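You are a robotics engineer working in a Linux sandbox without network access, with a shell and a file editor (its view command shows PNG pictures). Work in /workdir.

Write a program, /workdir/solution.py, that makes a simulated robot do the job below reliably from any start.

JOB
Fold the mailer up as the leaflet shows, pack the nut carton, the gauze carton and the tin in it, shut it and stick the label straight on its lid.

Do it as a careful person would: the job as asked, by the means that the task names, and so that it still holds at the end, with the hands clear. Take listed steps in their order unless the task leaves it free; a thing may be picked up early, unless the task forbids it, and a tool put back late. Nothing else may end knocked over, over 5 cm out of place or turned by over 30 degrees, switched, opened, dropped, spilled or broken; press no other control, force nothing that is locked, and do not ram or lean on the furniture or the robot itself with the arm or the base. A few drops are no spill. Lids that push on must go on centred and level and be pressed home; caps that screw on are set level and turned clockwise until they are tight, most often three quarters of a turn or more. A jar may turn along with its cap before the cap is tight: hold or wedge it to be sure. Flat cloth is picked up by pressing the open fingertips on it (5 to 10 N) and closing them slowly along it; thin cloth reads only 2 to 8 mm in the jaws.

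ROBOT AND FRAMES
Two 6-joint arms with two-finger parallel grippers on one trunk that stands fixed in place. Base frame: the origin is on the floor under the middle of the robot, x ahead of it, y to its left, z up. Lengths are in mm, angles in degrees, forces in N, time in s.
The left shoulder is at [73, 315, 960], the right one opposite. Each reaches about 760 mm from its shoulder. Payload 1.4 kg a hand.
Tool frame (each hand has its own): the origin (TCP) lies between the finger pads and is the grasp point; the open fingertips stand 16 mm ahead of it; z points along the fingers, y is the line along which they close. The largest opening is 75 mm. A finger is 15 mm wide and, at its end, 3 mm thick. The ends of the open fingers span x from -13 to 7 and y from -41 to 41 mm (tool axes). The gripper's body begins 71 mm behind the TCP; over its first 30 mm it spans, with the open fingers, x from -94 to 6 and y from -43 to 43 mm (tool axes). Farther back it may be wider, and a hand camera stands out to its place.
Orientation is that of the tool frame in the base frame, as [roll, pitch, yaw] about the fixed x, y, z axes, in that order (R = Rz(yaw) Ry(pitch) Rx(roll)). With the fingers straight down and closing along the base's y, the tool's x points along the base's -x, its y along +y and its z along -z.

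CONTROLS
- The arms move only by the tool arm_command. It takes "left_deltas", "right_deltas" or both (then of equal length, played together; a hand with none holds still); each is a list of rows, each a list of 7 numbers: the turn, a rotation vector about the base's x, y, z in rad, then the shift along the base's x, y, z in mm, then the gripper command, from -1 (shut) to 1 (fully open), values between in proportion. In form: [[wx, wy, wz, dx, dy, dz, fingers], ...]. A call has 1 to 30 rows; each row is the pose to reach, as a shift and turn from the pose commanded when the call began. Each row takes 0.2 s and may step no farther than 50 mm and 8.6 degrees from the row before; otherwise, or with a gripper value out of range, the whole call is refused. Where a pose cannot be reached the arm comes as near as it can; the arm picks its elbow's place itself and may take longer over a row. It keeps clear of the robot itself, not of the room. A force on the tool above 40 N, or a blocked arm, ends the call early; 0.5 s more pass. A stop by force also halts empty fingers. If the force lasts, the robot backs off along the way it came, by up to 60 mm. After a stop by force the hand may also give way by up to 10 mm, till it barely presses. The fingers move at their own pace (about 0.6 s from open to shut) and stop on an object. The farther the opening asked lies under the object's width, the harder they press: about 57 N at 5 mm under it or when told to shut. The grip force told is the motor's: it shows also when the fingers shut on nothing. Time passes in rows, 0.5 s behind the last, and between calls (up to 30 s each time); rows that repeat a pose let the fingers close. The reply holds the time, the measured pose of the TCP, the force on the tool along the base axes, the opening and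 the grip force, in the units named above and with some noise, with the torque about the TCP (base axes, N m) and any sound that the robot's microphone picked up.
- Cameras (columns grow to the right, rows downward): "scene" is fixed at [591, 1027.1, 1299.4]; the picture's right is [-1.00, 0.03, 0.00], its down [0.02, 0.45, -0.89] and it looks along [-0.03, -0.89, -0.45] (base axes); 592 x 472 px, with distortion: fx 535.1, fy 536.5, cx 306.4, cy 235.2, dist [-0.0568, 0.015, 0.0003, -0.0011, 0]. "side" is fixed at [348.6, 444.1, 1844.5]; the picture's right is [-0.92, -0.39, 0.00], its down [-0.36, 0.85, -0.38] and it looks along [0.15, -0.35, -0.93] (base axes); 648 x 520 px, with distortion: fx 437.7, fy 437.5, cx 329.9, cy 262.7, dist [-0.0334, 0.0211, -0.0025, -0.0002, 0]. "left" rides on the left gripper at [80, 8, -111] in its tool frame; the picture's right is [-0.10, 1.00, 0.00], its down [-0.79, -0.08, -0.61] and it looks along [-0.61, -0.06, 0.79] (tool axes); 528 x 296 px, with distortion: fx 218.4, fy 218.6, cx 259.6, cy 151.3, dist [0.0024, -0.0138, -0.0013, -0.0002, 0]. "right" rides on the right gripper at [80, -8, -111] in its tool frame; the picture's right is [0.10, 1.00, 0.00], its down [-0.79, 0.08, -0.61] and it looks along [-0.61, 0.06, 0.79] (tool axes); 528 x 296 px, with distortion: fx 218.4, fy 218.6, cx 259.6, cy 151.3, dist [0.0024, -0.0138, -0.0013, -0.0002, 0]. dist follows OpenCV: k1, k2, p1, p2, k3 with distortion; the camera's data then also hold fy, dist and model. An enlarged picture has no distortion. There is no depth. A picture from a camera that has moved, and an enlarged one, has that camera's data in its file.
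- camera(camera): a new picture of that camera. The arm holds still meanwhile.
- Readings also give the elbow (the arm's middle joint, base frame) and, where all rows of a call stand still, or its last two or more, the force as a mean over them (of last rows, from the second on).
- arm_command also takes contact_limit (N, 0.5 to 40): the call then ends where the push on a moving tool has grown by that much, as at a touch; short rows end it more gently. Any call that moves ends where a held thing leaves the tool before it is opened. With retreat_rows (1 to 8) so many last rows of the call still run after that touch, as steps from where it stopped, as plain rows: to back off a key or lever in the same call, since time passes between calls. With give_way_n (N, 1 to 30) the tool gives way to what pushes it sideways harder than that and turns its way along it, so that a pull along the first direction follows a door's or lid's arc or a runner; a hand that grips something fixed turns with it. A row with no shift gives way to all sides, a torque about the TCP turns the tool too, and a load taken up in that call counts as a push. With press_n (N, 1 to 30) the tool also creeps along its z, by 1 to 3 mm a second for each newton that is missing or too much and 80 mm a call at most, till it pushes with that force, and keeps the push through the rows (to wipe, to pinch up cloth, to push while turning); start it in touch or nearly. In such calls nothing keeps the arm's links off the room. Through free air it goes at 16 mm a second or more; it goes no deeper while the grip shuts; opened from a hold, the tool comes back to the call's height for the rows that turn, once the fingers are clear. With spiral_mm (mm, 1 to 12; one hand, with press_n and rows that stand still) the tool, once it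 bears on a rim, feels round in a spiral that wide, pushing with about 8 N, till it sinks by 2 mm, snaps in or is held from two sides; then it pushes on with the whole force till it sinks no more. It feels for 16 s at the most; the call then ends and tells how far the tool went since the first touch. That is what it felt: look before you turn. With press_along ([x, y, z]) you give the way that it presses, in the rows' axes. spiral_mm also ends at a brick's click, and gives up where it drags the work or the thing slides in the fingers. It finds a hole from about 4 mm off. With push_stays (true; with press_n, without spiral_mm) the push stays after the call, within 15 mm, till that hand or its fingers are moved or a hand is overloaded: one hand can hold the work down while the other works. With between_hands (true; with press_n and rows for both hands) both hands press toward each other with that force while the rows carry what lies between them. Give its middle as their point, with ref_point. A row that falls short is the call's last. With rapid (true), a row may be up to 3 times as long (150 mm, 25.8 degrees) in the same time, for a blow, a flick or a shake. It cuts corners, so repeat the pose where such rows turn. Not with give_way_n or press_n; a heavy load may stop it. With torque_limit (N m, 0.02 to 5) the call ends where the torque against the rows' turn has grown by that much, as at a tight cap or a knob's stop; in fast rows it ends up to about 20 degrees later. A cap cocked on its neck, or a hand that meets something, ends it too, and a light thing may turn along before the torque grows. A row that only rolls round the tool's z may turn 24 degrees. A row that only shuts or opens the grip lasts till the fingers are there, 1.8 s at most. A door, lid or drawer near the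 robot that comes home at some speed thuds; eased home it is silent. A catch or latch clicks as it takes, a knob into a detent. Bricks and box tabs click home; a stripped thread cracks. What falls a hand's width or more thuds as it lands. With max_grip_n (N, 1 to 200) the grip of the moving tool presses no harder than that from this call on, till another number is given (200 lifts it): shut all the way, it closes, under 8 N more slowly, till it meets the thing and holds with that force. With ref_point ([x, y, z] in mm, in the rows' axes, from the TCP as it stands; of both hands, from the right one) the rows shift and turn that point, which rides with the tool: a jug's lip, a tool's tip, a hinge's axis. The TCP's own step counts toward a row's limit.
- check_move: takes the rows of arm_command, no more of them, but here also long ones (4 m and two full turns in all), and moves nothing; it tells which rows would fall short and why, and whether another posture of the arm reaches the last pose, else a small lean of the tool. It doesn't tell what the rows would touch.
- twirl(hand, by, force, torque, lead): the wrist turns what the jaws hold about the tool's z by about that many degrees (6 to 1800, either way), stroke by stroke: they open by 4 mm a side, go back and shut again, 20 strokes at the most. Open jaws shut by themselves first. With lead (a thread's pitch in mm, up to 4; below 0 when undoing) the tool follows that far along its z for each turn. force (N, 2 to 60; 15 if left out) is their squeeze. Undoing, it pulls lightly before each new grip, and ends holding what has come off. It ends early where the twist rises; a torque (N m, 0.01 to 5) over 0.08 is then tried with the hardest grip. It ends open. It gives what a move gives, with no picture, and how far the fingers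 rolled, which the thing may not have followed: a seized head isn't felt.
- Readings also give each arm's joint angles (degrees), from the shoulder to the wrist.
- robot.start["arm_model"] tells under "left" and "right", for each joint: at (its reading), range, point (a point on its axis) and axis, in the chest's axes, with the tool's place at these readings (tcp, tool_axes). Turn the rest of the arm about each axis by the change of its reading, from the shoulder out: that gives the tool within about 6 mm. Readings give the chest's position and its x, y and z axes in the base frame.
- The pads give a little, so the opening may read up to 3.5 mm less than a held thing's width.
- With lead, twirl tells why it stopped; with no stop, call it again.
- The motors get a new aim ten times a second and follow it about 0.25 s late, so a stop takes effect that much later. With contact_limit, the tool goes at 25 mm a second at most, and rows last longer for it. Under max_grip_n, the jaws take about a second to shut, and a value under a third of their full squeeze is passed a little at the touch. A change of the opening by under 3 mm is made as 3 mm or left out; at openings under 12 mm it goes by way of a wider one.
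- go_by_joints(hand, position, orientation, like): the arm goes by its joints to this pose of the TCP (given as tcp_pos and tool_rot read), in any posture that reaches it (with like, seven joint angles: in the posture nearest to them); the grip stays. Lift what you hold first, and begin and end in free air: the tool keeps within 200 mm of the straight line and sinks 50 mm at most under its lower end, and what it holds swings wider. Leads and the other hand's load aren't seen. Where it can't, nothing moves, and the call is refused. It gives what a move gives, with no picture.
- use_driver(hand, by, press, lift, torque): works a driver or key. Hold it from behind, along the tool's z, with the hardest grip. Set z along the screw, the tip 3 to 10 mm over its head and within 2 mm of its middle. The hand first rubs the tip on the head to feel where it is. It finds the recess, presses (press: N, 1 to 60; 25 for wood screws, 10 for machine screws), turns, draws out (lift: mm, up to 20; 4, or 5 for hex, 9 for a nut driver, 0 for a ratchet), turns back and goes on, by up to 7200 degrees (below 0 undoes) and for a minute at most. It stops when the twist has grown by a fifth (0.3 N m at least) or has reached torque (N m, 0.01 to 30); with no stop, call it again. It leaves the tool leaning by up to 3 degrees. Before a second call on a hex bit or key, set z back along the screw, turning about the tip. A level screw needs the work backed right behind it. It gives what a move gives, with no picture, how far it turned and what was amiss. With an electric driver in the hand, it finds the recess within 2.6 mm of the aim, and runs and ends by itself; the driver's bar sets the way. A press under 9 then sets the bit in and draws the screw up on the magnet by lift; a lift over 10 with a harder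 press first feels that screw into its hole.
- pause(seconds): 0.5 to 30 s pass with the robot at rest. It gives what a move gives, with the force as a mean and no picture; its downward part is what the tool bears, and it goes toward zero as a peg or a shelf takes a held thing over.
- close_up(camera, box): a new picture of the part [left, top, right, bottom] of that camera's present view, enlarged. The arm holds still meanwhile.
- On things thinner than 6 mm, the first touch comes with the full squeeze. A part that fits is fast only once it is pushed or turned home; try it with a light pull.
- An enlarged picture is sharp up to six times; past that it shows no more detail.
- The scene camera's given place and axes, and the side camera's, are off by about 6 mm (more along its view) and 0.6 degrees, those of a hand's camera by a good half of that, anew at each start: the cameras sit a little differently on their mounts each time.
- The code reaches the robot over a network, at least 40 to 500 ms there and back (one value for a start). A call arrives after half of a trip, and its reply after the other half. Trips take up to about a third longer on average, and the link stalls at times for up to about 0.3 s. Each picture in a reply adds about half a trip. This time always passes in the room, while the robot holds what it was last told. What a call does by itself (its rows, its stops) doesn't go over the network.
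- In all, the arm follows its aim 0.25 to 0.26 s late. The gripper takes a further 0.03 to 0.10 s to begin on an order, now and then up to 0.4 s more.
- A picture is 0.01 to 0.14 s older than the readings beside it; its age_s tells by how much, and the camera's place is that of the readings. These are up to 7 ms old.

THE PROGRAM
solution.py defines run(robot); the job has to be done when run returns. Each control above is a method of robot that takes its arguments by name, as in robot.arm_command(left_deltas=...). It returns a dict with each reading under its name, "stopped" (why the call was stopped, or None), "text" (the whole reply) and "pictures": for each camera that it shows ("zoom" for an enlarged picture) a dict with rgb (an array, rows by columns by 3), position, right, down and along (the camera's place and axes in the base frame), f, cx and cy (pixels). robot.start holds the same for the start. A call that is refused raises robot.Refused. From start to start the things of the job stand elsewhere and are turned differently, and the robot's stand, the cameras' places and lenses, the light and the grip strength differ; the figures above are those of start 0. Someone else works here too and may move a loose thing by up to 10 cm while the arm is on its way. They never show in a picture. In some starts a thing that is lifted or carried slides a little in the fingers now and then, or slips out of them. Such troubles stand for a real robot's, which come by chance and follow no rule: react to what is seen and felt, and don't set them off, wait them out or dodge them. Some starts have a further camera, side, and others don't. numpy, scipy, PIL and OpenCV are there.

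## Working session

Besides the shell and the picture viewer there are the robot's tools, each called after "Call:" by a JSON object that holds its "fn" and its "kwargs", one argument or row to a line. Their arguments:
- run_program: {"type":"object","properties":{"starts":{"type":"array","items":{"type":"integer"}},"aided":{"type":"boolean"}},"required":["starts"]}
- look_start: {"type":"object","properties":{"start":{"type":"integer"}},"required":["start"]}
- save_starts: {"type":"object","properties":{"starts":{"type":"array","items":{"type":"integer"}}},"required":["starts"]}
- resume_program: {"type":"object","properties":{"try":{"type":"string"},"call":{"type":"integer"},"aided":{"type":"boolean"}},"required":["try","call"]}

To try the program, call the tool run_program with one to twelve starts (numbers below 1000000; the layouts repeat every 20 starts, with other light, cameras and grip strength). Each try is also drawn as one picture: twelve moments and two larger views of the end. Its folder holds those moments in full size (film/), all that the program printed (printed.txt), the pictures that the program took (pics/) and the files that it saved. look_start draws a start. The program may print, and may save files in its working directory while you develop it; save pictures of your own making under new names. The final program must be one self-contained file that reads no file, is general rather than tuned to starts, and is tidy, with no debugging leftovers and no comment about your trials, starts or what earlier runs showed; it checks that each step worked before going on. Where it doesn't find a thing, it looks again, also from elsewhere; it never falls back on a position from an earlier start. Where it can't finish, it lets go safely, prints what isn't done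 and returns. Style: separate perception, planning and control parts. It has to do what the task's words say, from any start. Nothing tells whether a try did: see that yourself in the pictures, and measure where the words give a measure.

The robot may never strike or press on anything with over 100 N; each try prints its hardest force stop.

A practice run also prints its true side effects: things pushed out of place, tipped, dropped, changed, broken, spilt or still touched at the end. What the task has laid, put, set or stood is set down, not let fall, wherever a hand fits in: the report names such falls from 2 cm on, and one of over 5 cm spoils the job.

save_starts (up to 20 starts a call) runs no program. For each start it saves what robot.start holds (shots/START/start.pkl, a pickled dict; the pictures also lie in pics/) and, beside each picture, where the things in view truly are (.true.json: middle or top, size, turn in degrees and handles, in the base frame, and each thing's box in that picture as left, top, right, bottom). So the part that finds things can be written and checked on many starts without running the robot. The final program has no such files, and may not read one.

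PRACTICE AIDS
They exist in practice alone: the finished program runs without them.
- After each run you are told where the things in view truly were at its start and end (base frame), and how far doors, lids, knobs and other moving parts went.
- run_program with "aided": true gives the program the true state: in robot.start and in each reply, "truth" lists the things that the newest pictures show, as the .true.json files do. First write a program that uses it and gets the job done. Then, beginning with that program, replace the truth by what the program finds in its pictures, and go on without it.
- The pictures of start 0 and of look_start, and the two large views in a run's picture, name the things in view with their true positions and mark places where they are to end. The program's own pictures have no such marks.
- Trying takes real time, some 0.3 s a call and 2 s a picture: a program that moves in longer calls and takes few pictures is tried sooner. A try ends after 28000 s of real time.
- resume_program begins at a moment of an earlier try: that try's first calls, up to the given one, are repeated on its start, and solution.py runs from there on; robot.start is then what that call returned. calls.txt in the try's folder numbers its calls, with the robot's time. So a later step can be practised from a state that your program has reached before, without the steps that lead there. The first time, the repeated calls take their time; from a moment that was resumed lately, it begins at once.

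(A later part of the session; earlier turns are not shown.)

View /workdir/leaflet.png

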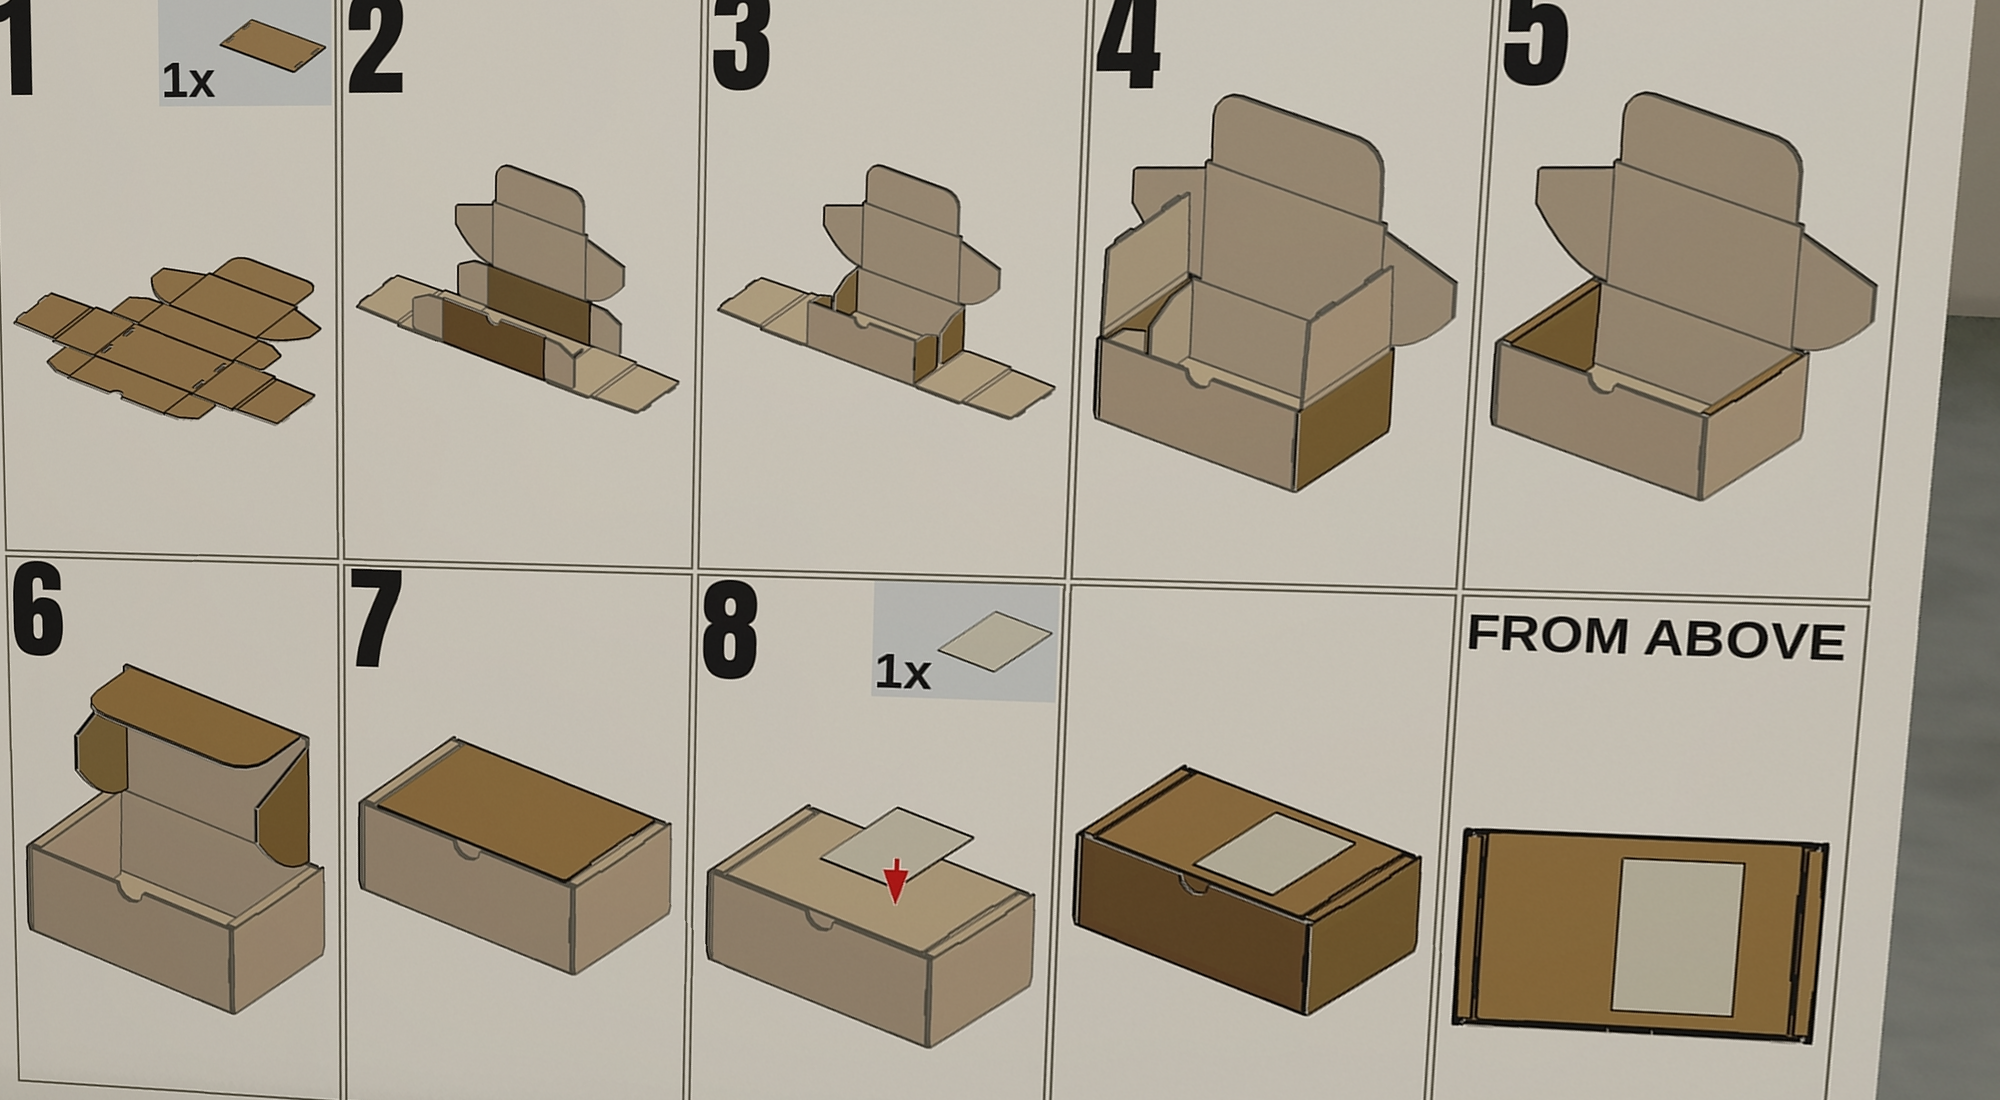

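```bash
cd /workdir
cat src/world.py; cat fk.sh hd.sh fake.py
```

```text
HANDS = ('left', 'right')
TIP = vec(1.5, 0, 16)
TIP_CORNER = vec(6.0, 0, 15.7)
LINK_MASSES = ((1, 1.47, (0, 0, 130)), (2, 0.98, (120, 0, 54)), (3, 0.47, (60, 0, 55)), (4, 0.4, (0, 0, 0)),
               (5, 0.7, (70, 0, 0)))
MID_JOINTS = vec(35, 40, 85, 35, 90, 0)
STIFFNESS = vec(80, 80, 80, 10, 10, 10)


def small_move(p):
    """Pose from a rotation vector in degrees and a shift."""
    return frame(rot_of(np.radians(p[:3])), p[3:6])


def joint_axes(hand, frames):
    k = SIDE[hand]
    return np.array([-k * frames[0][:3, 2], frames[1][:3, 1], frames[2][:3, 1], frames[3][:3, 1],
                     k * frames[4][:3, 2], -k * frames[5][:3, 0]])


def joint_levers(hand, frames, point):
    """How a point that rides on the tool moves with each joint (mm per radian)."""
    return np.cross(joint_axes(hand, frames), point - np.array([F[:3, 3] for F in frames[:6]]))


def strain(hand, q, push):
    """How far (degrees) the soft joints' aims have to lie beyond them for the fingertips to push with this force."""
    frames = link_frames(hand, q)
    return np.degrees(joint_levers(hand, frames, apply(frames[6], TIP)) @ push / 1000 / STIFFNESS)


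def weight_torques(hand, q):
    frames, torque = link_frames(hand, q), np.zeros(6)
    for link, mass, centre in LINK_MASSES:
        torque[:link + 1] -= 9.81e-3 * mass * joint_levers(hand, frames, apply(frames[link], centre))[:link + 1, 2]
    return torque


class Posture:
    """What one arm reads: joint angles, the way each joint last moved, and the opening."""

    def __init__(self, hand, q, heading, gap):
        self.hand, self.q, self.heading, self.gap = hand, np.array(q, float), np.array(heading, float), gap
        self.weight = weight_torques(hand, self.q)

    def true_frames(self, p):
        """Link frames under the arm errors p: zero, gain, sag and play of the joints, the foot's seat, the wrist."""
        q = self.q + p[0:6] + p[6:12] * (self.q - MID_JOINTS) / 100 + p[12:18] * self.weight - p[18:24] * self.heading
        foot = frame(p=BASE[self.hand])
        seat = foot @ small_move(p[24:30]) @ inverse(foot)
        frames = [seat @ F for F in link_frames(self.hand, q)]
        stretch = p[36] * frames[1][:3, 2] + p[37] * frames[2][:3, 0] + p[38] * frames[3][:3, 0] + \
            p[39] * frames[2][:3, 1] + frames[6][:3, :3] @ p[40:43]
        frames[6][:3, 3] += stretch
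        return frames


ARM_MEAN = np.r_[np.zeros(12), 0, .03, .2, .3, .2, 0, .18, .08, .05, .03, .12, .05, np.zeros(19)]
ARM_SPREAD = np.r_[1, 1, 1, 1.8, 1.8, 2.5, [1.0] * 6, 0, .08, .15, .4, .6, 0, [.06] * 6, .3, .3, .1, 1.5, 1.5, 1.5,
                   .4, .4, .4, 2.5, 2.5, 3.5, [.7] * 4, .3, .3, .5] + 1e-4


def _edge_samples():
    """Points along the cut edges: panel index, place in the flat blank, outward normal."""
    rows = []
    for index, (name, (_, _, _, outline, creased)) in enumerate(PANELS.items()):
        o = np.array(outline, float)
        turn = np.sign(cv2.contourArea(o.astype(np.float32), True))
        for i, (a, b) in enumerate(zip(o, np.roll(o, -1, 0))):
            length = np.linalg.norm(b - a)
            if i in creased or length < 5 or (name.startswith('inner') and i in (3, 7)):
                continue
            n, t = int(length / 5) + 1, (b - a) / length
            rows += [(index, *(a + (b - a) * (j + .5) / n), turn * t[1], -turn * t[0]) for j in range(n)]
    rows += [(0, k * x, j * y, k * n, 0) for k in (-1, 1) for j in (-1, 1) for y in (21, 26, 31, 36)
             for x, n in ((78.7, 1), (83.4, -1))]
    rows = np.array(rows)
    return rows[:, 0].astype(int), rows[:, 1:3], rows[:, 3:5]


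EDGE_PANEL, EDGE_POINT, EDGE_NORMAL = _edge_samples()
MAP_ORIGIN = vec(-340, -230)


def _outline_maps():
    """For each panel, the distance (mm, below zero within it) from its outline, on a millimetre grid."""
    maps = {}
    for name, panel in PANELS.items():
        mask = np.zeros((630, 680), np.uint8)
        cv2.fillPoly(mask, [np.round((np.array(panel[3]) - MAP_ORIGIN) * 16).astype(np.int32)], 1, shift=4)
        maps[name] = cv2.distanceTransform(1 - mask, cv2.DIST_L2, 5) - cv2.distanceTransform(mask, cv2.DIST_L2, 5)
    return maps


OUTLINE_MAPS = _outline_maps()


def off_outline(name, flat):
    cells = np.clip(np.round(flat[..., :2] - MAP_ORIGIN), 0, (679, 629)).astype(int)
    return OUTLINE_MAPS[name][cells[..., 1], cells[..., 0]]


def carried_by(crease):
    """The panels that turn with a crease."""
    out = [crease]
    for name in CREASES:
        if PANELS[name][0] in out:
            out.append(name)
    return out


CARRIES = np.array([[name in carried_by(crease) for name in PANELS] for crease in CREASES])
ANGLES = {'tilt': 3, **{name: 6 + i for i, name in enumerate(CREASES)}}


class World:
    """Running estimate (a Kalman filter) of the mailer's place and folds and of the errors of arms and cameras."""

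    def __init__(self):
        parts = [('place', np.zeros(6), [30, 30, .05, .02, .02, 10]), ('folds', np.zeros(16), np.full(16, .05))]
        parts += [(hand, ARM_MEAN, ARM_SPREAD) for hand in HANDS]
        parts += [(camera, np.zeros(6), [.6, .6, .6, 6, 6, 10]) for camera in ('scene', 'side')]
        self.at, n = {}, 0
        for name, mean, _ in parts:
            self.at[name] = np.arange(n, n + len(mean))
            n += len(mean)
        self.x = np.concatenate([p[1] for p in parts])
        self.cov = np.diag(np.concatenate([p[2] for p in parts]) ** 2.0)

    @property
    def base(self):
        x, y, z, _, roll, yaw = self.x[:6]
        return flat_frame(x, y, yaw, TABLE + z) @ small_move([0, roll, 0, 0, 0, 0])

    @property
    def ground(self):
        """The mailer's frame, laid flat on the table."""
        return flat_frame(self.x[0], self.x[1], self.x[5])

    @property
    def folds(self):
        return {name: self.x[index] for name, index in ANGLES.items()}

    def panels(self, **folds):
        return panel_frames(self.base, {**self.folds, **folds})

    def tool(self, posture):
        return posture.true_frames(self.x[self.at[posture.hand]])[-1]

    def _forget(self, index, value, spread):
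        self.cov[index, :] = self.cov[:, index] = 0
        self.cov[index, index] = spread ** 2
        if value is not None:
            self.x[index] = value

    def expect(self, crease, angle=None, spread=10.0):
        self._forget(ANGLES[crease], angle, spread)

    def doubt(self, crease):
        i = ANGLES[crease]
        return np.sqrt(self.cov[i, i])

    def may_have_slid(self, mm, degrees, to=None):
        if to is not None:
            self.x[[0, 1, 5]] = to[0, 3], to[1, 3], yaw_of(to)
        self.cov[[0, 1, 5], [0, 1, 5]] += vec(mm, mm, degrees) ** 2

    def camera_pose(self, view, p=None):
        p = self.x[self.at[view.camera]] if p is None else p
        if view.camera in HANDS:
            return view.postures[view.camera].true_frames(p)[-1] @ view.mount @ small_move(p[30:36])
        return view.given @ small_move(p)

    def _camera_slopes(self, view):
        """How the camera moves in its own axes with each of its error terms."""
        p = self.x[self.at[view.camera]]
        back = inverse(self.camera_pose(view, p))
        steps = [back @ self.camera_pose(view, p + 1e-3 * e) for e in np.eye(len(p))]
        return np.array([np.r_[np.degrees([D[2, 1], D[0, 2], D[1, 0]]), D[:3, 3]] for D in steps]).T / 1e-3

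    def robot_mask(self, view):
        """The pixels in which the robot's arms may stand."""
        mask = np.zeros(view.rgb.shape[:2], np.uint8)
        back = inverse(view.pose)
        for hand, posture in view.postures.items():
            frames = posture.true_frames(self.x[self.at[hand]])
            solids = [apply(frames[6], s) for s in hand_solids(hand, posture.gap)]
            if hand == view.camera:
                solids, slack = solids[:-2], 1.5
            else:
                solids += [apply(frames[link], s) for link, s in ARM_SOLIDS]
                slack = 4.0
            for solid in solids:
                depth = apply(back, solid)[:, 2]
                if depth.max() > 20:
                    hull = cv2.convexHull(np.round(view.project(solid)).astype(np.int32))
                    cv2.fillConvexPoly(mask, hull, 1)
                    cv2.polylines(mask, [hull], True, 1, 1 + int(2 * slack * view.f[0] / max(depth.mean(), 60)))
        return mask

    def edges_in(self, view, frames, which=slice(None)):
        """The edge samples on the faces turned to the camera: points, pixels, normals in the picture,
        width of the dark cut face in pixels, and whether nothing hides them."""
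        eye = view.pose[:3, 3]
        panel = EDGE_PANEL[which]
        F = np.array([frames[name] for name in PANELS])[panel]
        points = np.einsum('nij,nj->ni', F[:, :3, :2], EDGE_POINT[which]) + F[:, :3, 3]
        out = np.einsum('nij,nj->ni', F[:, :3, :2], EDGE_NORMAL[which])
        face = F[:, :3, 2]
        height = ((eye - points) * face).sum(1) - CARD / 2
        points = points + face * CARD * (height > 0)[:, None]
        face = face * np.sign(height)[:, None]
        pixels, ahead, beyond, under = view.project(np.array([points, points + np.cross(face, out), points + out,
                                                              points - CARD * face]))
        along = ahead - pixels
        normals = np.column_stack([along[:, 1], -along[:, 0]]) / (np.linalg.norm(along, axis=1)[:, None] + 1e-9)
        normals *= np.sign(((beyond - pixels) * normals).sum(1))[:, None]
        distance = np.linalg.norm(eye - points, axis=1)
        seen = view.inside(pixels, 4) & ((points - eye) @ view.pose[:3, 2] > 25) & (np.abs(height) > 0.08 * distance)
        seen &= sample(view.mask, pixels) == 0
        for index, name in enumerate(PANELS):
            back = inverse(frames[name])
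            p, e = apply(back, points), apply(back, eye)
            for level in (0.3, CARD - 0.3):
                t = (level - p[:, 2]) / (e[2] - p[:, 2] + 1e-9)
                hit = off_outline(name, p + t[:, None] * (e - p)) < 1.0
                seen &= ~(hit & (t * distance > 1.5) & (t < 1) & (panel != index))
        return points, pixels, normals, ((under - pixels) * normals).sum(1), seen

    def _slopes(self, view, frames, points, normals, panel):
        """How far each edge sample moves along its normal with the mailer's terms, and with the camera's pose."""
        here = view.project(points)
        pull = np.column_stack([((view.project(points + .01 * e) - here) * normals).sum(1) / .01 for e in np.eye(3)])
        degree = np.pi / 180
        turn = np.cross(points - self.base[:3, 3], pull) * degree
        pivot, axis = crease_line(frames, 'back')
        columns = [pull, -np.cross(points - pivot, pull) @ axis[:, None] * degree, turn @ self.ground[:3, 1:3]]
        for crease, carried in zip(CREASES, CARRIES):
            pivot, axis = crease_line(frames, crease)
            columns.append((np.cross(points - pivot, pull) @ axis * degree * carried[panel])[:, None])
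        R = view.pose[:3, :3]
        return np.hstack(columns), -np.hstack([np.cross(points - view.pose[:3, 3], pull) @ R * degree, pull @ R])

    def observe(self, views, rounds=7):
        """Fit the model's edges to the pictures. Returns, for each panel, how many samples were found of how many
        should have been seen."""
        n = len(self.x)
        wobble = np.concatenate([[.08] * 3 + [.35] * 3 if v.camera in HANDS else [.004] * 3 + [.05] * 3 for v in views])
        prior = np.zeros((n + len(wobble),) * 2)
        prior[:n, :n], prior[n:, n:] = self.cov, np.diag(wobble ** 2)
        start = np.r_[self.x, np.zeros(len(wobble))]
        state, cov, firm = start.copy(), prior, np.linalg.inv(prior)
        slopes = [self._camera_slopes(v) for v in views]
        for step in range(rounds):
            frames, batches = self.panels(), []
            counts = np.zeros((len(PANELS), 2), int)
            for k, view in enumerate(views):
                own = np.arange(n + 6 * k, n + 6 * k + 6)
                view.pose = self.camera_pose(view) @ small_move(state[own])
                if step % 3 == 0:
                    view.mask = self.robot_mask(view)
                points, pixels, normals, cut, seen = self.edges_in(view, frames)
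                if not seen.any():
                    continue
                J = np.zeros((seen.sum(), len(state)))
                J[:, :22], J[:, own] = self._slopes(view, frames, points[seen], normals[seen], EDGE_PANEL[seen])
                J[:, self.at[view.camera]] = J[:, own] @ slopes[k]
                scale = view.f[0] / np.linalg.norm(points[seen] - view.pose[:3, 3], axis=1)
                noise = np.hypot(0.45, 0.4 * scale)
                unsure = np.sqrt(((J @ (prior * 0.2 ** step + (cov if step else 0))) * J).sum(1))
                window = np.hypot(unsure, noise)
                offset, found = find_edges(view, pixels[seen], normals[seen], cut[seen], window)
                np.add.at(counts, EDGE_PANEL[seen], np.column_stack([found & (np.abs(offset) < 2 * noise), found | True]))
                batches.append((J[found], offset[found], noise[found], window[found]))
            if not batches:
                break
            J, offset, noise, window = (np.concatenate(b) for b in zip(*batches))
            change = np.zeros(len(state))
            for narrow in (2.0, 1.2, 0.8, 0.6):
                width = np.maximum(narrow * window, 1.5 * noise)
                weight = 1 / (1 + ((offset - J @ change) / width) ** 2) ** 2 / (noise ** 2 + (0.5 * window) ** 2)
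                cov = np.linalg.inv(firm + J.T @ (J * weight[:, None]))
                change = cov @ (J.T @ (weight * offset) - firm @ (state - start))
            state += change
            self.x = state[:n].copy()
        self.cov = (cov[:n, :n] + cov[:n, :n].T) / 2
        return dict(zip(PANELS, counts))

    def observe_fingertips(self, view):
        """Find the hand camera's seat from where its picture shows the fingertips. Returns how many it found."""
        hand = view.camera
        gap, terms = view.postures[hand].gap, self.at[hand][30:36]
        corners = [TIP_CORNER + (0, y, 0) for y in ([0] if gap < 2 else [-gap / 2 - 1, gap / 2 + 1])]
        found = 0
        for corner in corners:
            def pixel(p, point=corner):
                return view.project(point, view.mount @ small_move(p))
            here = pixel(self.x[terms])
            seen = find_fingertip(view, here, unit(here - pixel(self.x[terms], corner - (0, 0, 5))))
            if seen is None:
                continue
            H = np.zeros((2, len(self.x)))
            H[:, terms] = np.array([(pixel(self.x[terms] + .01 * e) - here) / .01 for e in np.eye(6)]).T
            S = H @ self.cov @ H.T + np.eye(2) * (view.f[0] / 800) ** 2
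            if (seen - here) @ np.linalg.solve(S, seen - here) < 20:
                gain = self.cov @ H.T @ np.linalg.inv(S)
                self.x, self.cov = self.x + gain @ (seen - here), self.cov - gain @ S @ gain.T
                found += 1
        return found


def find_fingertip(view, guess, ahead):
    """The end of the dark finger that points along `ahead` near the pixel `guess`, against a light ground."""
    step = view.f[0] / 146 / 5
    across = vec(ahead[1], -ahead[0])
    a, b = np.mgrid[-60:61, -60:61] * step
    patch = sample(view.rgb, guess + a[..., None] * ahead + b[..., None] * across).astype(np.float32).mean(2)
    patch = cv2.GaussianBlur(patch, (0, 0), 0.8)
    dark, light = np.percentile(patch, 3), np.percentile(patch, 60)
    count, labels = cv2.connectedComponents((patch < (dark + light) / 2).astype(np.uint8))
    roots = labels[0][labels[0] > 0]
    if light - dark < 30 or not len(roots):
        return None
    rows, columns = np.nonzero(labels == np.bincount(roots).argmax())
    end = rows > rows.max() - 8
    if rows.max() > 115 or np.ptp(columns[end]) > 35:
        return None
    return guess + ((rows.max() - 60) * ahead + (columns[end].mean() - 60) * across) * step


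def edge_strength(view, pixels, normals, cut, offsets):
    """How much the picture looks like a card edge at these offsets along each sample's normal."""
    at = pixels[:, None] + normals[:, None] * offsets[..., None]
    along = np.column_stack([normals[:, 1], -normals[:, 0]])[:, None] * 1.5
    slope = sum(sample(view.slope_x, at + k * along) * normals[:, None, :1] +
                sample(view.slope_y, at + k * along) * normals[:, None, 1:] for k in (-1, 0, 1)) / 3
    darker, greyer = -slope[..., 0], np.maximum(-slope[..., 1], 0)
    strength = np.where((cut > 0.8)[:, None], np.maximum(darker, 0), np.maximum(darker, -0.6 * darker) + greyer)
    return strength * (view.inside(at) & (sample(view.mask, at) == 0))


def find_edges(view, pixels, normals, cut, window):
    """For each sample, the offset of the likeliest edge within about three windows, and whether there is one."""
    reach = np.clip(3 * window, 2.5, 45)
    half = int(np.clip(reach.max(), 10, 45))
    offsets = reach[:, None] * np.linspace(-1, 1, 2 * half + 1)
    strength = edge_strength(view, pixels, normals, cut, offsets)
    card = sample(view.card, pixels[:, None] + normals[:, None] * (offsets - 2.5)[..., None])
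    peak = (strength[:, 1:-1] >= strength[:, :-2]) & (strength[:, 1:-1] > strength[:, 2:])
    peak &= (strength[:, :-2] > 0) & (strength[:, 2:] > 0) & (strength[:, 1:-1] > 0.018)
    merit = (np.tanh(strength / 0.08) * (0.15 + card) * np.exp(-1.5 * (offsets / reach[:, None]) ** 2))[:, 1:-1] * peak
    rows, best = np.arange(len(pixels)), merit.argmax(1) + 1
    a, b, c = strength[rows, best - 1], strength[rows, best], strength[rows, best + 1]
    shift = 0.5 * (a - c) / np.minimum(a - 2 * b + c, -1e-9)
    return offsets[rows, best] + np.clip(shift, -1, 1) * reach / half, merit.max(1) > 0
#!/bin/bash
cd /workdir; OMP_NUM_THREADS=1 python3 fake.py 2>&1 | grep -v '^ *[~^]' | awk '/^  File/{f=$0;getline;l=$0;next} {if(l!=""){print f;print l;l=""} print}'
#!/bin/bash
# the part of the newest run's prints that the tool reply cuts off
f=$(ls -d /workdir/runs/* | tail -1)/printed.txt; head -c -2400 $f
"""dry run of solution.py against a kinematic stand-in: catches code and planning errors.  python3 fake.py"""
import sys,time,numpy as np
import solution as S
from solution import *
class Fake:
    Refused=RuntimeError
    def __init__(s):
        d=pickle.loads(zlib.decompress(base64.b64decode(S.CK)));s.P=dict(d['rig']['aimed']);s.g=dict(d['rig']['gap']);s.cams=d['cams'];s.t=0;s.n=0;s.start=s.rep()
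    def rep(s):
        r=dict(stopped=None,text='',time_s=round(s.t,1))
        for h in HANDS: r.update({h+'_tcp_pos':s.P[h][:3,3],h+'_tool_rot':Rotation.from_matrix(s.P[h][:3,:3]).as_euler('xyz',degrees=True),h+'_joint angles':np.insert(joints_for(h,s.P[h]),2,0),h+'_finger_gap':s.g[h],h+'_ft_force':[0,0,0],h+'_torque':[0,0,0],h+'_finger_force':0})
        return r
    def arm_command(s,**k):
        s.n+=1
        for h in HANDS:
            if h+'_deltas' in k: d=k[h+'_deltas'][-1];n=len(k[h+'_deltas']);s.P[h]=frame(rot_of(d[:3])@s.P[h][:3,:3],s.P[h][:3,3]+d[3:6]);s.g[h]=(d[6]+1)*37.5
        s.t+=.2*n+.7;return s.rep()
    def pause(s,seconds): s.t+=seconds;return s.rep()
    def camera(s,camera,box=None): p=dict(s.cams[camera],rgb=np.zeros(s.cams[camera]['rgb'],np.uint8));return dict(pictures={camera:p,'zoom':p})
    close_up=camera
import os;os.makedirs('/tmp/fake',exist_ok=True);os.chdir('/tmp/fake');os.system('rm -f *')
DevJob.see=lambda s,*a,**k:None;DevRig.say=DevJob.trace=lambda *a,**k:None
Rig.met_nothing=lambda *a:False
f=Fake();t=time.time();S.run(f);print('calls',f.n,'sim',f.t,'cpu',time.time()-t)
```

```bash
cd /workdir && cp -r src /tmp/src_048 && python3 - <<'E'
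s=open('src/plan.py').read()
a=s.index('def sweeping(');b=s.index('def rolling(')
new='''def overfolding(world, angle):
    """The shut fingers take the lid over by the tuck flap's side edge, slide to its root, press the back wall down
    there and ease it back the same way."""
    now, G, edge, inward = world.folds['back'], world.ground[:3, :3], (-71.9, 255), (1, 0)

    def by_edge(a, force, end, R):
        folds = {'tilt': 0, 'back': a}
        F = world.panels(**folds)['tuck']
        goal = Goal(behind(F, 'tuck', edge, inward, 32, R), 0, force * F[:3, 2], folds, ('tuck',))
        if goal.pose is None or -F[:3, 2] @ R[:, 2] > 0.65:
            return []
        return ([goal] + leaving(goal, F, inward, 32, 35 if end > 0 else 10))[::end] if end else [goal]

    def by_face(a, force, y, R):
        folds = {'tilt': 0, 'back': a}
        F = world.panels(**folds)['lid']
        return [Goal(placed(R, apply(F, (-40, y, 0)), foremost(R, F[:3, 2])), 0, force * F[:3, 2], folds)]
    rise = np.linspace(now, 135, int((135 - now) / 15) + 2)
    slide = [(136, .6, 240), (136, .8, 205), (136, 1, 170), (137, 1.5, 140)]
    stages = [partial(by_edge, a, min(.6, (a - now) / 60), -1 if a == now else 0) for a in rise]
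    stages += [partial(by_face, *s) for s in slide + [(angle, 4, 140)] + slide[::-1]]
    stages += [partial(by_edge, a, 0, int(a == 88)) for a in (132, 117, 102, 88)]
    return fan(facing(G @ (1, .3, -.4), G[:, 1]), range(-36, 37, 12), range(-36, 37, 12), range(-84, 85, 14), (.3, .3, .03)), stages


def grasping(world, hand, states):
    """The fingers take the front wall from above, on the hand's own side, and carry it through these states."""
    F, k = world.panels()['front'], -SIDE[hand]

    def path(R):
        pose = placed(R, apply(F, (k * 45, -88, CARD / 2)))
        goals = [Goal(pose @ frame(p=-back * UP), 36, touch=('front',)) for back in (60, 0)]
        poses = carrying(world, pose, 'front', [{}] + states)[1:]
        return goals + [Goal(P, 0, folds=folds, touch=('front',)) for P, folds in zip(poses, states)]
    return fan(facing(F[:3, 1] - 0.45 * k * F[:3, 0], F[:3, 2]), swings=range(-15, 16, 5), weights=(0, 5, 0)), path


def earing(world, name, angle):
    """A fingertip takes an ear round its crease and eases it back. At the back wall, which nothing holds, the other
    finger braces the wall from outside."""
    k, m, G, now = ACROSS[name[-1]], 1 if name.startswith('back') else -1, world.ground[:3, :3], world.folds[name]
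    wall = inverse(world.panels(back=86)['back'])

    def stage(a, force, end, R):
        F, finger = world.panels(**{name: a})[name], -np.sign(G[:, 1] @ R[:, 1]) * (m > 0)
        pose, gap = behind(F, name, (118 * k, 110 * m), (0, -m), 40, R, finger), 0
        if pose is None or -apply(inverse(F) @ pose, foremost(R, F[:3, 2]))[2] > np.interp(a, (30, 110), (9, 4)):
            return []
        push = force * F[:3, 2]
        if m > 0 and a > 50:
            if a > 85 and abs(G[:, 0] @ R[:, 1]) > 0.2:
                return []
            brace = apply(wall @ pose, FINGER_POINTS[FINGER_POINTS[:, 1] * finger <= 0])
            beside = off_outline('back', brace)
            gap = brace[beside <= max(0, beside.min()), 2].max() / abs(wall[2, :3] @ R[:, 1]) + np.interp(a, (100, 120), (8, 0))
            pose, push = pose @ frame(p=(0, -finger * gap / 2, 0)), push - max(0, push @ G[:, 1]) * G[:, 1]
        goal = Goal(pose, gap, push, {name: a}, (name, 'back'))
        if gap > 70:
            return []
        away = [Goal(g.pose, gap, folds=g.folds) for g in leaving(goal, F, (0, -m), 40, 14)]
        return ([goal] + away)[::end] if end else [goal]
    stages = [partial(stage, a, min(1.4, (a - now) / 25), -1 if a == now else 0)
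              for a in np.linspace(now, angle, int((angle - now) / 15) + 2)]
    stages += [partial(stage, a, 0, int(a == 90)) for a in (130, 110, 90)]
    return fan(facing(G @ (-.6 * k, .35, -1), G[:, 1]), range(-36, 37, 9), range(-24, 25, 12), range(-84, 85, 12), (.3, .3, .05)), stages


'''
open('src/plan.py','w').write(s[:a]+new+s[b:])
s=open('src/job.py').read()
a=s.index('    def sweep(')
new='''    def crease(self, hand, work, name):
        """Play a stroke that overfolds a crease, with a rest at its peak."""
        rig = self.rig
        top = max(range(len(work)), key=lambda i: work[i].folds.get(name, -90))
        self.travel(hand, work[0])
        for i in range(1, top + 1, 4):
            rig.move({hand: work[i:min(i + 4, top + 1)]}, speed=6)
            self.trace(name, hand)
        rig.wait(10)
        self.trace('peak', hand)
        rig.move({hand: work[top + 1:]}, speed=8)
        self.world.expect(name, 0.59 * work[top].folds[name], 10)

    def overfold(self, angle):
        work, hold = self.pair('left', *overfolding(self.world, angle), [(0, 150, 0), (.3, 195, 0)], 20)
        self.hold('right', hold)
        self.world.expect('tilt', 0)
        self.crease('left', work, 'back')
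        self.let_go('right', hold)

    def plan(self, hand, stroke):
        return self.planner.choose(hand, *stroke, self.other_arm(hand))[1]

    def grasp(self, hand, tag):
        rig, upright = self.rig, {'tilt': 0, 'front': 88}
        work = self.plan(hand, grasping(self.world, hand, [upright, {**upright, 'roll': 42 * ACROSS[tag], 'outer' + tag: 42}]))
        self.travel(hand, work[0])
        rig.move({hand: work[1:2]}, speed=8)
        rig.settle(hand)
        rig.move({hand: [Goal(work[1].pose, 0)]}, dwell=6, max_grip_n=40)
        self.trace(f'grip {rig.opening(hand)}', hand)
        rig.move({hand: [work[2], Goal(work[2].pose, 0, -8 * UP)]}, speed=4, turn=3)
        self.world.expect('front', 88, 2)

    def ear(self, hand, name, angle):
        self.crease(hand, self.plan(hand, earing(self.world, name, angle)), name)

    def tip(self, hand, tag, angle):
        rig = self.rig
        poses = carrying(self.world, rig.goal[hand], 'front', [{'roll': a * ACROSS[tag]} for a in np.linspace(0, angle, 6)])
        rig.move({hand: [Goal(P, 0, -1.5 * UP) for P in poses]}, speed=6)
        rig.wait(10)
        self.trace('tip', hand)
        rig.move({hand: poses[::-1] + [Goal(poses[0], 0, -8 * UP)]}, speed=6)
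        self.world.expect('outer' + tag, 0.5 * angle, 8)

    def roll(self, hand, tag):
        rig, work = self.rig, self.plan(hand, rolling(self.world, tag))
        self.travel(hand, work[0])
        for i in range(1, len(work) - 2, 2):
            rig.move({hand: work[i:min(i + 2, len(work) - 2)]}, speed=5)
            self.trace('roll', hand)
        rig.move({hand: [Goal(work[-3].pose, 0)]}, dwell=8, max_grip_n=40)
        self.trace(f'pinch {rig.opening(hand)}', hand)
        rig.move({hand: work[-2:-1]}, dwell=3)
        rig.move({hand: work[-1:]}, speed=10)
        for name in work[-1].folds:
            self.world.expect(name, 90, 3)
'''
s=s[:a]+new
a=s.index('BENDING = ');b=s.index('class Job')
s=s[:a]+s[b:]
open('src/job.py','w').write(s)
s=open('src/dev.py').read()
s=s.replace("    def see(s,views):","""    def plan(s,hand,stroke):
        t=time.time();work=Job.plan(s,hand,stroke);G=inverse(s.world.ground)
        print(f'plan {time.time()-t:.0f}s',*[f'z{(G@g.pose)[:3,2]} x{(G@g.pose)[:3,0]} g{g.gap:.0f}' for g in (work[1],work[-min(len(work)-1,6)])]);return work
    def see(s,views):""")
open('src/dev.py','w').write(s)
E
cat /tmp/s.py - > /tmp/e.py <<'E'

@guarded
def run(robot):
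    w,r,j=setup(robot)
    W=r.wait
    def wait(t): W(t);r.snap(at=(0,0,60));r.snap('side',at=(0,0,60))
    r.wait=wait
    def ck(n):
        del r.wait;r.checkpoint(n);r.wait=wait
    def look(): j.travel('left',j.lookout('left'));j.see([r.picture('left')])
    j.overfold(148);j.look();ck('back')
    j.grasp('right','L');look();ck('held')
    j.ear('left','back_earL',154);look()
    j.ear('left','front_earL',154);look();ck('ears')
    j.park('left');j.tip('right','L',42);look();ck('tipped')
    j.roll('left','L');look();r.snap();ck('rolled')
E
./mk.sh 037 started < /tmp/e.py && ./fk.sh
```

```text
resume 037_start1 call ['126', '287.9'] 287.9
plan 2s work z [ 0.7  0.5 -0.5] x [ 0.5 -0.9 -0.1] -> [ 0.8  0.1 -0.6] [-0.3 -0.8 -0.5] hold [195.   4.   4.] z [-0.1  0.3 -1. ] x [-0.1 -1.  -0.2]
  why right z [-0.6  0.7 -0.4] x [ 0.8  0.5 -0.3] [joint,self,room,arms] [ -5. -45. -45. -45.] at [0 0 0 0] of 4 q [ 73.5  42.9 169.5 -90.8 125.3 -51.7]
  why right z [ 0.2  0.  -1. ] x [1.  0.  0.2] [joint,self,room,arms] [ -4. -49. -49. -49.] at [3 1 1 1] of 4 q [ 54.3  60.4  42.   87.7  98.  -31.5]
EXC Failed('no clear pose for the right hand') [('run', 1594), ('grasp', 1422), ('plan', 1524), ('plan', 1418), ('_why', 1537), ('choose', 816)]
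calls 14 sim 76.5 cpu 2.75022292137146
```

```bash
cd /workdir && python3 - <<'E'
s=open('src/plan.py').read()
s=s.replace('''def taking(world, creases, panel, edge, inward, force, angle):
    """One finger reaches under a slightly raised edge and lifts it until the panel lies between the open fingers."""''','''def taking(world, creases, panel, edge, inward, force, angle, states):
    """One finger reaches under a slightly raised edge and lifts it until the panel lies between the open fingers, which
    then shut and carry it through these states."""''')
s=s.replace('''        return goals + [Goal(placed(end, p + CARD / 2 * face, pad * (1, 0, 1)), CARD, folds=folds)]
''','''        grip = placed(end, p + CARD / 2 * face, pad * (1, 0, 1))
        return goals + [Goal(pose, 0, folds=state, touch=(panel,))
                        for pose, state in zip(carrying(world, grip, panel, [folds] + states), [folds] + states)]
''')
open('src/plan.py','w').write(s)
s=open('src/job.py').read()
a=s.index('    def take(');b=s.index('    def crease(')
s=s[:a]+'''    def take(self, hand, creases, panel, edge, inward, force, angle, spots):
        rig, other = self.rig, OTHER[hand]
        states = [dict(tilt=a, back=max(a, 30), front=angle - a) for a in np.linspace(angle, 0, 4)[1:]]
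        states += [dict(tilt=0, back=30, front=a) for a in (85, 108, 85, 64)]
        work, hold = self.pair(hand, *taking(self.world, creases, panel, edge, inward, force, angle, states), spots, 20)
        self.hold(other, hold)
        self.travel(hand, work[0])
        rig.move({hand: work[1:2]}, speed=10)
        rig.move({hand: work[2:10] + [Goal(work[10].pose, CARD), work[10]]}, speed=4, dwell=3, max_grip_n=40)
        rig.wait(6)
        self.trace(f'grip {rig.opening(hand)}', hand)
        for crease in creases:
            self.world.expect(crease, angle)
        self.let_go(other, hold)
        self.park(other)
        rig.move({hand: [Goal(g.pose, 0, -3 * UP) for g in work[11:-2]]}, speed=5)
        rig.wait(10)
        self.trace('front', hand)
        rig.move({hand: work[-2:] + [Goal(work[-1].pose, 36)]}, speed=5, dwell=3)
        rig.move({hand: [work[-1].pose @ frame(p=-45 * UP)]}, speed=10)
        for name, value in states[-1].items():
            self.world.expect(name, value)

'''+s[b:]
open('src/job.py','w').write(s)
s=open('/tmp/e.py').read()
s=s.replace("    j.overfold(","    j.take('left',('tilt','back'),'front',(-40,-123.9),(.08,1),5,62,[(0,5,85),(.3,25,85),(.6,45,85)]);j.look();ck('started')\n    j.overfold(")
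open('/tmp/e.py','w').write(s)
E
./mk.sh 037 pried < /tmp/e.py && ./fk.sh
```

```text
resume 037_start1 call ['99', '206.8'] 206.8
  why right z [-0.6  0.2 -0.7] x [-0.1 -1.  -0.2] [joint,self,room,arms] [ 51.  13. -14.  10.] at [0 2 6 1] of 12 q [ 15.4  45.2 101.1   4.5  56.6  24.2]
  why right z [-0.8  0.2 -0.6] x [-0.1 -1.  -0.2] [joint,self,room,arms] [ 41.   3. -19.   3.] at [0 2 6 2] of 12 q [ 16.4  50.8 101.   -8.7  46.4  29.6]
  why right z [-0.6  0.2 -0.7] x [-0.1 -1.  -0.2] [joint,self,room,arms] [ 51.  13. -14.  10.] at [0 2 6 1] of 12 q [ 15.4  45.2 101.1   4.5  56.6  24.2]
  why right z [-0.8 -0.2 -0.6] x [ 0.5 -0.8 -0.4] [joint,self,room,arms] [ 20.   5. -17.   5.] at [ 0  2 10  2] of 12 q [ 12.4  73.4  47.7  61.1  35.5 -30.1]
  why left z [ 0.6  0.4 -0.7] x [-0.8  0.3 -0.5] [joint,self,room,arms] [ 25.  27.   0. -10.] at [13  2  3 15] of 18 q [ 49.8  14.6 146.7 -22.9  83.9 -51.9]
  why left z [ 0.6  0.4 -0.7] x [-0.8  0.3 -0.5] [joint,self,room,arms] [ 25.  27.   0. -11.] at [13  2  3 15] of 18 q [ 49.9  14.6 146.5 -22.5  84.2 -51.8]
EXC Failed('no room for both hands') [('run', 1604), ('take', 1389), ('pair', 1531), ('pair', 1358)]
calls 0 sim 0 cpu 24.00225806236267
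```

```bash
cd /workdir && python3 - <<'E'
s=open('src/plan.py').read()
s=s.replace('''    panels that the fingers are meant to touch."""

    def __init__(self, pose, gap=None, push=(0, 0, 0), folds=None, touch=()):
        self.pose, self.gap, self.push, self.folds, self.touch = pose, gap, vec(*push), folds or {}, touch
''','''    panels that the fingers are meant to touch; alone, if the other hand has left by then."""

    def __init__(self, pose, gap=None, push=(0, 0, 0), folds=None, touch=(), alone=False):
        self.pose, self.gap, self.push = pose, gap, vec(*push)
        self.folds, self.touch, self.alone = folds or {}, touch, alone
''')
s=s.replace("np.vstack([room, touched]), arms)","np.vstack([room, touched]), arms[:0] if goal.alone else arms)")
s=s.replace("Goal(pose, 0, folds=state, touch=(panel,))\n","Goal(pose, 0, folds=state, touch=(panel,), alone=state is not folds)\n")
open('src/plan.py','w').write(s)
s=open('src/job.py').read()
s=s.replace('''                more, hold = planner.choose(other, *holding(self.world, other, spots, force, [g.folds for g in work[::2]]),
                                            planner.swept(hand, work))''','''                held = [g for g in work if not g.alone]
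                more, hold = planner.choose(other, *holding(self.world, other, spots, force, [g.folds for g in held[::2]]),
                                            planner.swept(hand, held))''')
open('src/job.py','w').write(s)
E
./mk.sh 037 pried < /tmp/e.py && ./fk.sh
```

```text
resume 037_start1 call ['99', '206.8'] 206.8
plan 1s work z [ 0.   0.3 -0.9] x [-1.   0.1  0. ] -> [ 0.   0.5 -0.9] [-1.   0.1  0. ] hold [22. 85.  6.] z [-0.6 -0.2 -0.7] x [ 0.8 -0.1 -0.6]
plan 1s work z [ 0.9  0.3 -0.4] x [-0.  -0.8 -0.6] -> [ 0.8  0.1 -0.6] [-0.3 -0.8 -0.5] hold [149.   0.   4.] z [-0.5 -0.  -0.9] x [ 0. -1. -0.]
  why right z [ 0.  0. -1.] x [-1. -0. -0.] [joint,self,room,arms] [-21.   1.  -7.   1.] at [3 1 3 1] of 4 q [ 45.1  29.4  91.9  59.6  93.  134.7]
  why right z [-0.6  0.3 -0.7] x [ 0.8  0.3 -0.6] [joint,self,room,arms] [ 14.  30.   1. -36.] at [0 0 3 3] of 4 q [ 39.7  -0.4 158.1 -21.6  75.  -52.8]
EXC Failed('no clear pose for the right hand') [('run', 1608), ('grasp', 1435), ('plan', 1537), ('plan', 1431), ('_why', 1550), ('choose', 817)]
calls 29 sim 155.90000000000003 cpu 2.7041475772857666
```

```bash
cd /workdir && sed -i "s/Goal(P, 0, folds=folds, touch=('front',)) for P/Goal(P, 0, folds=folds, touch=('front',), alone=True) for P/" src/plan.py && sed -i "s/    j.grasp('right'/    j.park('left');j.grasp('right'/" /tmp/e.py && ./mk.sh 037 pried < /tmp/e.py && ./fk.sh
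```

```text
resume 037_start1 call ['99', '206.8'] 206.8
plan 1s work z [ 0.   0.3 -0.9] x [-1.   0.1  0. ] -> [ 0.   0.5 -0.9] [-1.   0.1  0. ] hold [22. 85.  6.] z [-0.6 -0.2 -0.7] x [ 0.8 -0.1 -0.6]
plan 1s work z [ 0.9  0.3 -0.4] x [-0.  -0.8 -0.6] -> [ 0.8  0.1 -0.6] [-0.3 -0.8 -0.5] hold [149.   0.   4.] z [-0.5 -0.  -0.9] x [ 0. -1. -0.]
plan 0s z[-0.6  0.4 -0.7] x[ 0.8  0.2 -0.5] g36 z[-0.6  0.4 -0.7] x[ 0.8  0.2 -0.5] g36
   the left hand gets no farther than stage 7 of its stroke 15
   alone z [ 0.5  0.1 -0.8] x [ 0.9 -0.   0.5] [-95.9  44.   19.1]
  why left z [ 0.4  0.6 -0.7] x [ 0.9 -0.2  0.4] [joint,self,room,arms] [ 1.  8. -3.  8.] at [0 0 0 0] of 1 q [ 17.7  34.6 140.2 -38.2  76.1 110.3]
  why left z [ 0.2  0.6 -0.8] x [ 1.  -0.1  0.2] [joint,self,room,arms] [-2. 24. -7. 11.] at [0 0 0 0] of 1 q [ 23.3  29.1 136.6 -22.9  89.7 113.7]
EXC Failed('no clear pose for the left hand') [('run', 1609), ('ear', 1445), ('plan', 1537), ('plan', 1431), ('_why', 1555), ('_why', 1550), ('choose', 817)]
calls 39 sim 180.19999999999996 cpu 8.943849325180054
```

```bash
cd /workdir && python3 - <<'E'
s=open('src/dev.py').read()
s=s.replace("'q',joints_for(hand,g.pose))","""'q',joints_for(hand,g.pose))
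            g=gs[row[:,2].argmin()];d={n:hand_shape(hand,round(g.gap)).distances(g.pose,s.mailer_cloud(g.folds,[n]))-HAND_MARGINS for n in PANELS if n not in g.touch}
            print('     gap',round(g.gap),{n:(int(v.argmin()),round(v.min())) for n,v in d.items() if v.min()<2})""")
open('src/dev.py','w').write(s)
E
./mk.sh 037 pried < /tmp/e.py && ./fk.sh | tail -6
```

```text
resume 037_start1 call ['99', '206.8'] 206.8
  why left z [ 0.4  0.6 -0.7] x [ 0.9 -0.2  0.4] [joint,self,room,arms] [ 1.  8. -3.  8.] at [0 0 0 0] of 1 q [ 17.7  34.6 140.2 -38.2  76.1 110.3]
     gap 61 {'front_earL': (8, 2), 'wingL': (1, -3)}
  why left z [ 0.2  0.6 -0.8] x [ 1.  -0.1  0.2] [joint,self,room,arms] [-2. 24. -7. 11.] at [0 0 0 0] of 1 q [ 23.3  29.1 136.6 -22.9  89.7 113.7]
     gap 63 {'wingL': (1, -7)}
EXC Failed('no clear pose for the left hand') [('run', 1611), ('ear', 1445), ('plan', 1537), ('plan', 1431), ('_why', 1555), ('_why', 1550), ('choose', 817)]
calls 39 sim 180.19999999999996 cpu 9.118987560272217
```

```bash
cd /workdir && cp src/plan.py /tmp/plan_braced.py && python3 - <<'E'
s=open('src/plan.py').read()
a=s.index('def earing(');b=s.index('def rolling(')
new='''def earing(world, name, angle):
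    """The shut fingertips take an ear round its crease and ease it back. On the back wall, which nothing holds, they
    bear low down."""
    k, m, G, now = ACROSS[name[-1]], 1 if name.startswith('back') else -1, world.ground[:3, :3], world.folds[name]

    def stage(a, force, end, R):
        F, height = world.panels(**{name: a})[name], np.interp(a, (100, 145), (20, 8) if m > 0 else (25, 25))
        pose = behind(F, name, (123 * k, (52.6 + height) * m), (0, -m), 0, R)
        if pose is None or -apply(inverse(F) @ pose, foremost(R, F[:3, 2]))[2] > np.interp(a, (20, 80), (9, 0.5)):
            return []
        goal = Goal(pose, 0, force * F[:3, 2], {name: a}, (name,))
        return ([goal] + leaving(goal, F, (0, -m), 40, 14))[::end] if end else [goal]
    stages = [partial(stage, a, min(1.2, (a - now) / 25), -1 if a == now else 0)
              for a in np.linspace(now, angle, int((angle - now) / 15) + 2)]
    stages += [partial(stage, a, 0, int(a == 90)) for a in (130, 110, 90)]
    return fan(facing(G @ (-.6 * k, .35, -1), G[:, 1]), range(-36, 37, 9), range(-24, 25, 12), range(-84, 85, 12), (.3, .3, .05)), stages


'''
open('src/plan.py','w').write(s[:a]+new+s[b:])
E
./mk.sh 037 pried < /tmp/e.py && ./fk.sh | tail -12
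```

```text
resume 037_start1 call ['99', '206.8'] 206.8
plan 1s work z [ 0.   0.3 -0.9] x [-1.   0.1  0. ] -> [ 0.   0.5 -0.9] [-1.   0.1  0. ] hold [22. 85.  6.] z [-0.6 -0.2 -0.7] x [ 0.8 -0.1 -0.6]
plan 1s work z [ 0.9  0.3 -0.4] x [-0.  -0.8 -0.6] -> [ 0.8  0.1 -0.6] [-0.3 -0.8 -0.5] hold [149.   0.   4.] z [-0.5 -0.  -0.9] x [ 0. -1. -0.]
plan 0s z[-0.6  0.4 -0.7] x[ 0.8  0.2 -0.5] g36 z[-0.6  0.4 -0.7] x[ 0.8  0.2 -0.5] g36
   the left hand gets no farther than stage 10 of its stroke 15
   alone z [ 0.6  0.4 -0.6] x [ 0.7 -0.7  0.2] [-67.   24.3  12.7]
   alone z [ 0.7  0.3 -0.7] x [-0.8  0.3 -0.6] [-60.4  28.2   7.2]
EXC Failed('the left hand gets no farther than stage 10 of its stroke') [('run', 1599), ('ear', 1433), ('plan', 1525), ('plan', 1419), ('_why', 1538), ('choose', 807), ('chain', 840)]
calls 39 sim 180.19999999999996 cpu 11.303416013717651
```

```bash
cd /workdir && cat /tmp/f.py; python3 - <<'E'
from lib import *
import glob
d=pickle.load(open(glob.glob('runs/037*/ck_pried*')[0],'rb'));w=d['world'];print(w['x'][:22],w['x'][w['at']['left']][:6],w['x'][w['at']['right']][:6])
E
```

```text
def feas(j,hand,T,stages,every=2):
    G=j.world.ground[:3,:3];rooms={}
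    for i,st in list(enumerate(stages))[::every]:
        ok=[(j.planner.rate(hand,st(R),np.zeros((0,3)),rooms),G.T@R) for _,R in T];ok=sorted([o for o in ok if o[0]<9],key=lambda o:o[0])
        if not ok: print(i,'none');continue
        good=[o[1] for o in ok if o[0]<.3] or [ok[0][1]];Z=np.array([R[:,2] for R in good]);az=np.array([np.degrees(np.arctan2(R[1,0],R[0,0])) for R in good])
        print(i,len(ok),len(good),'z',Z.min(0)[:2],Z.max(0)[:2],'camaz',np.histogram(az,8,(-180,180))[0])
[394.   -0.6   0.    8.9  -0.  -90.9   1.5   8.7   0.1  -0.3   0.4   0.3   0.7   0.4   0.3   0.    0.    0.4   0.6   0.2   0.3   0. ] [ 0.6  0.  -0.2 -1.6  0.5 -3.5] [-0.3  0.2 -0.3 -1.   0.1 -1.1]
```

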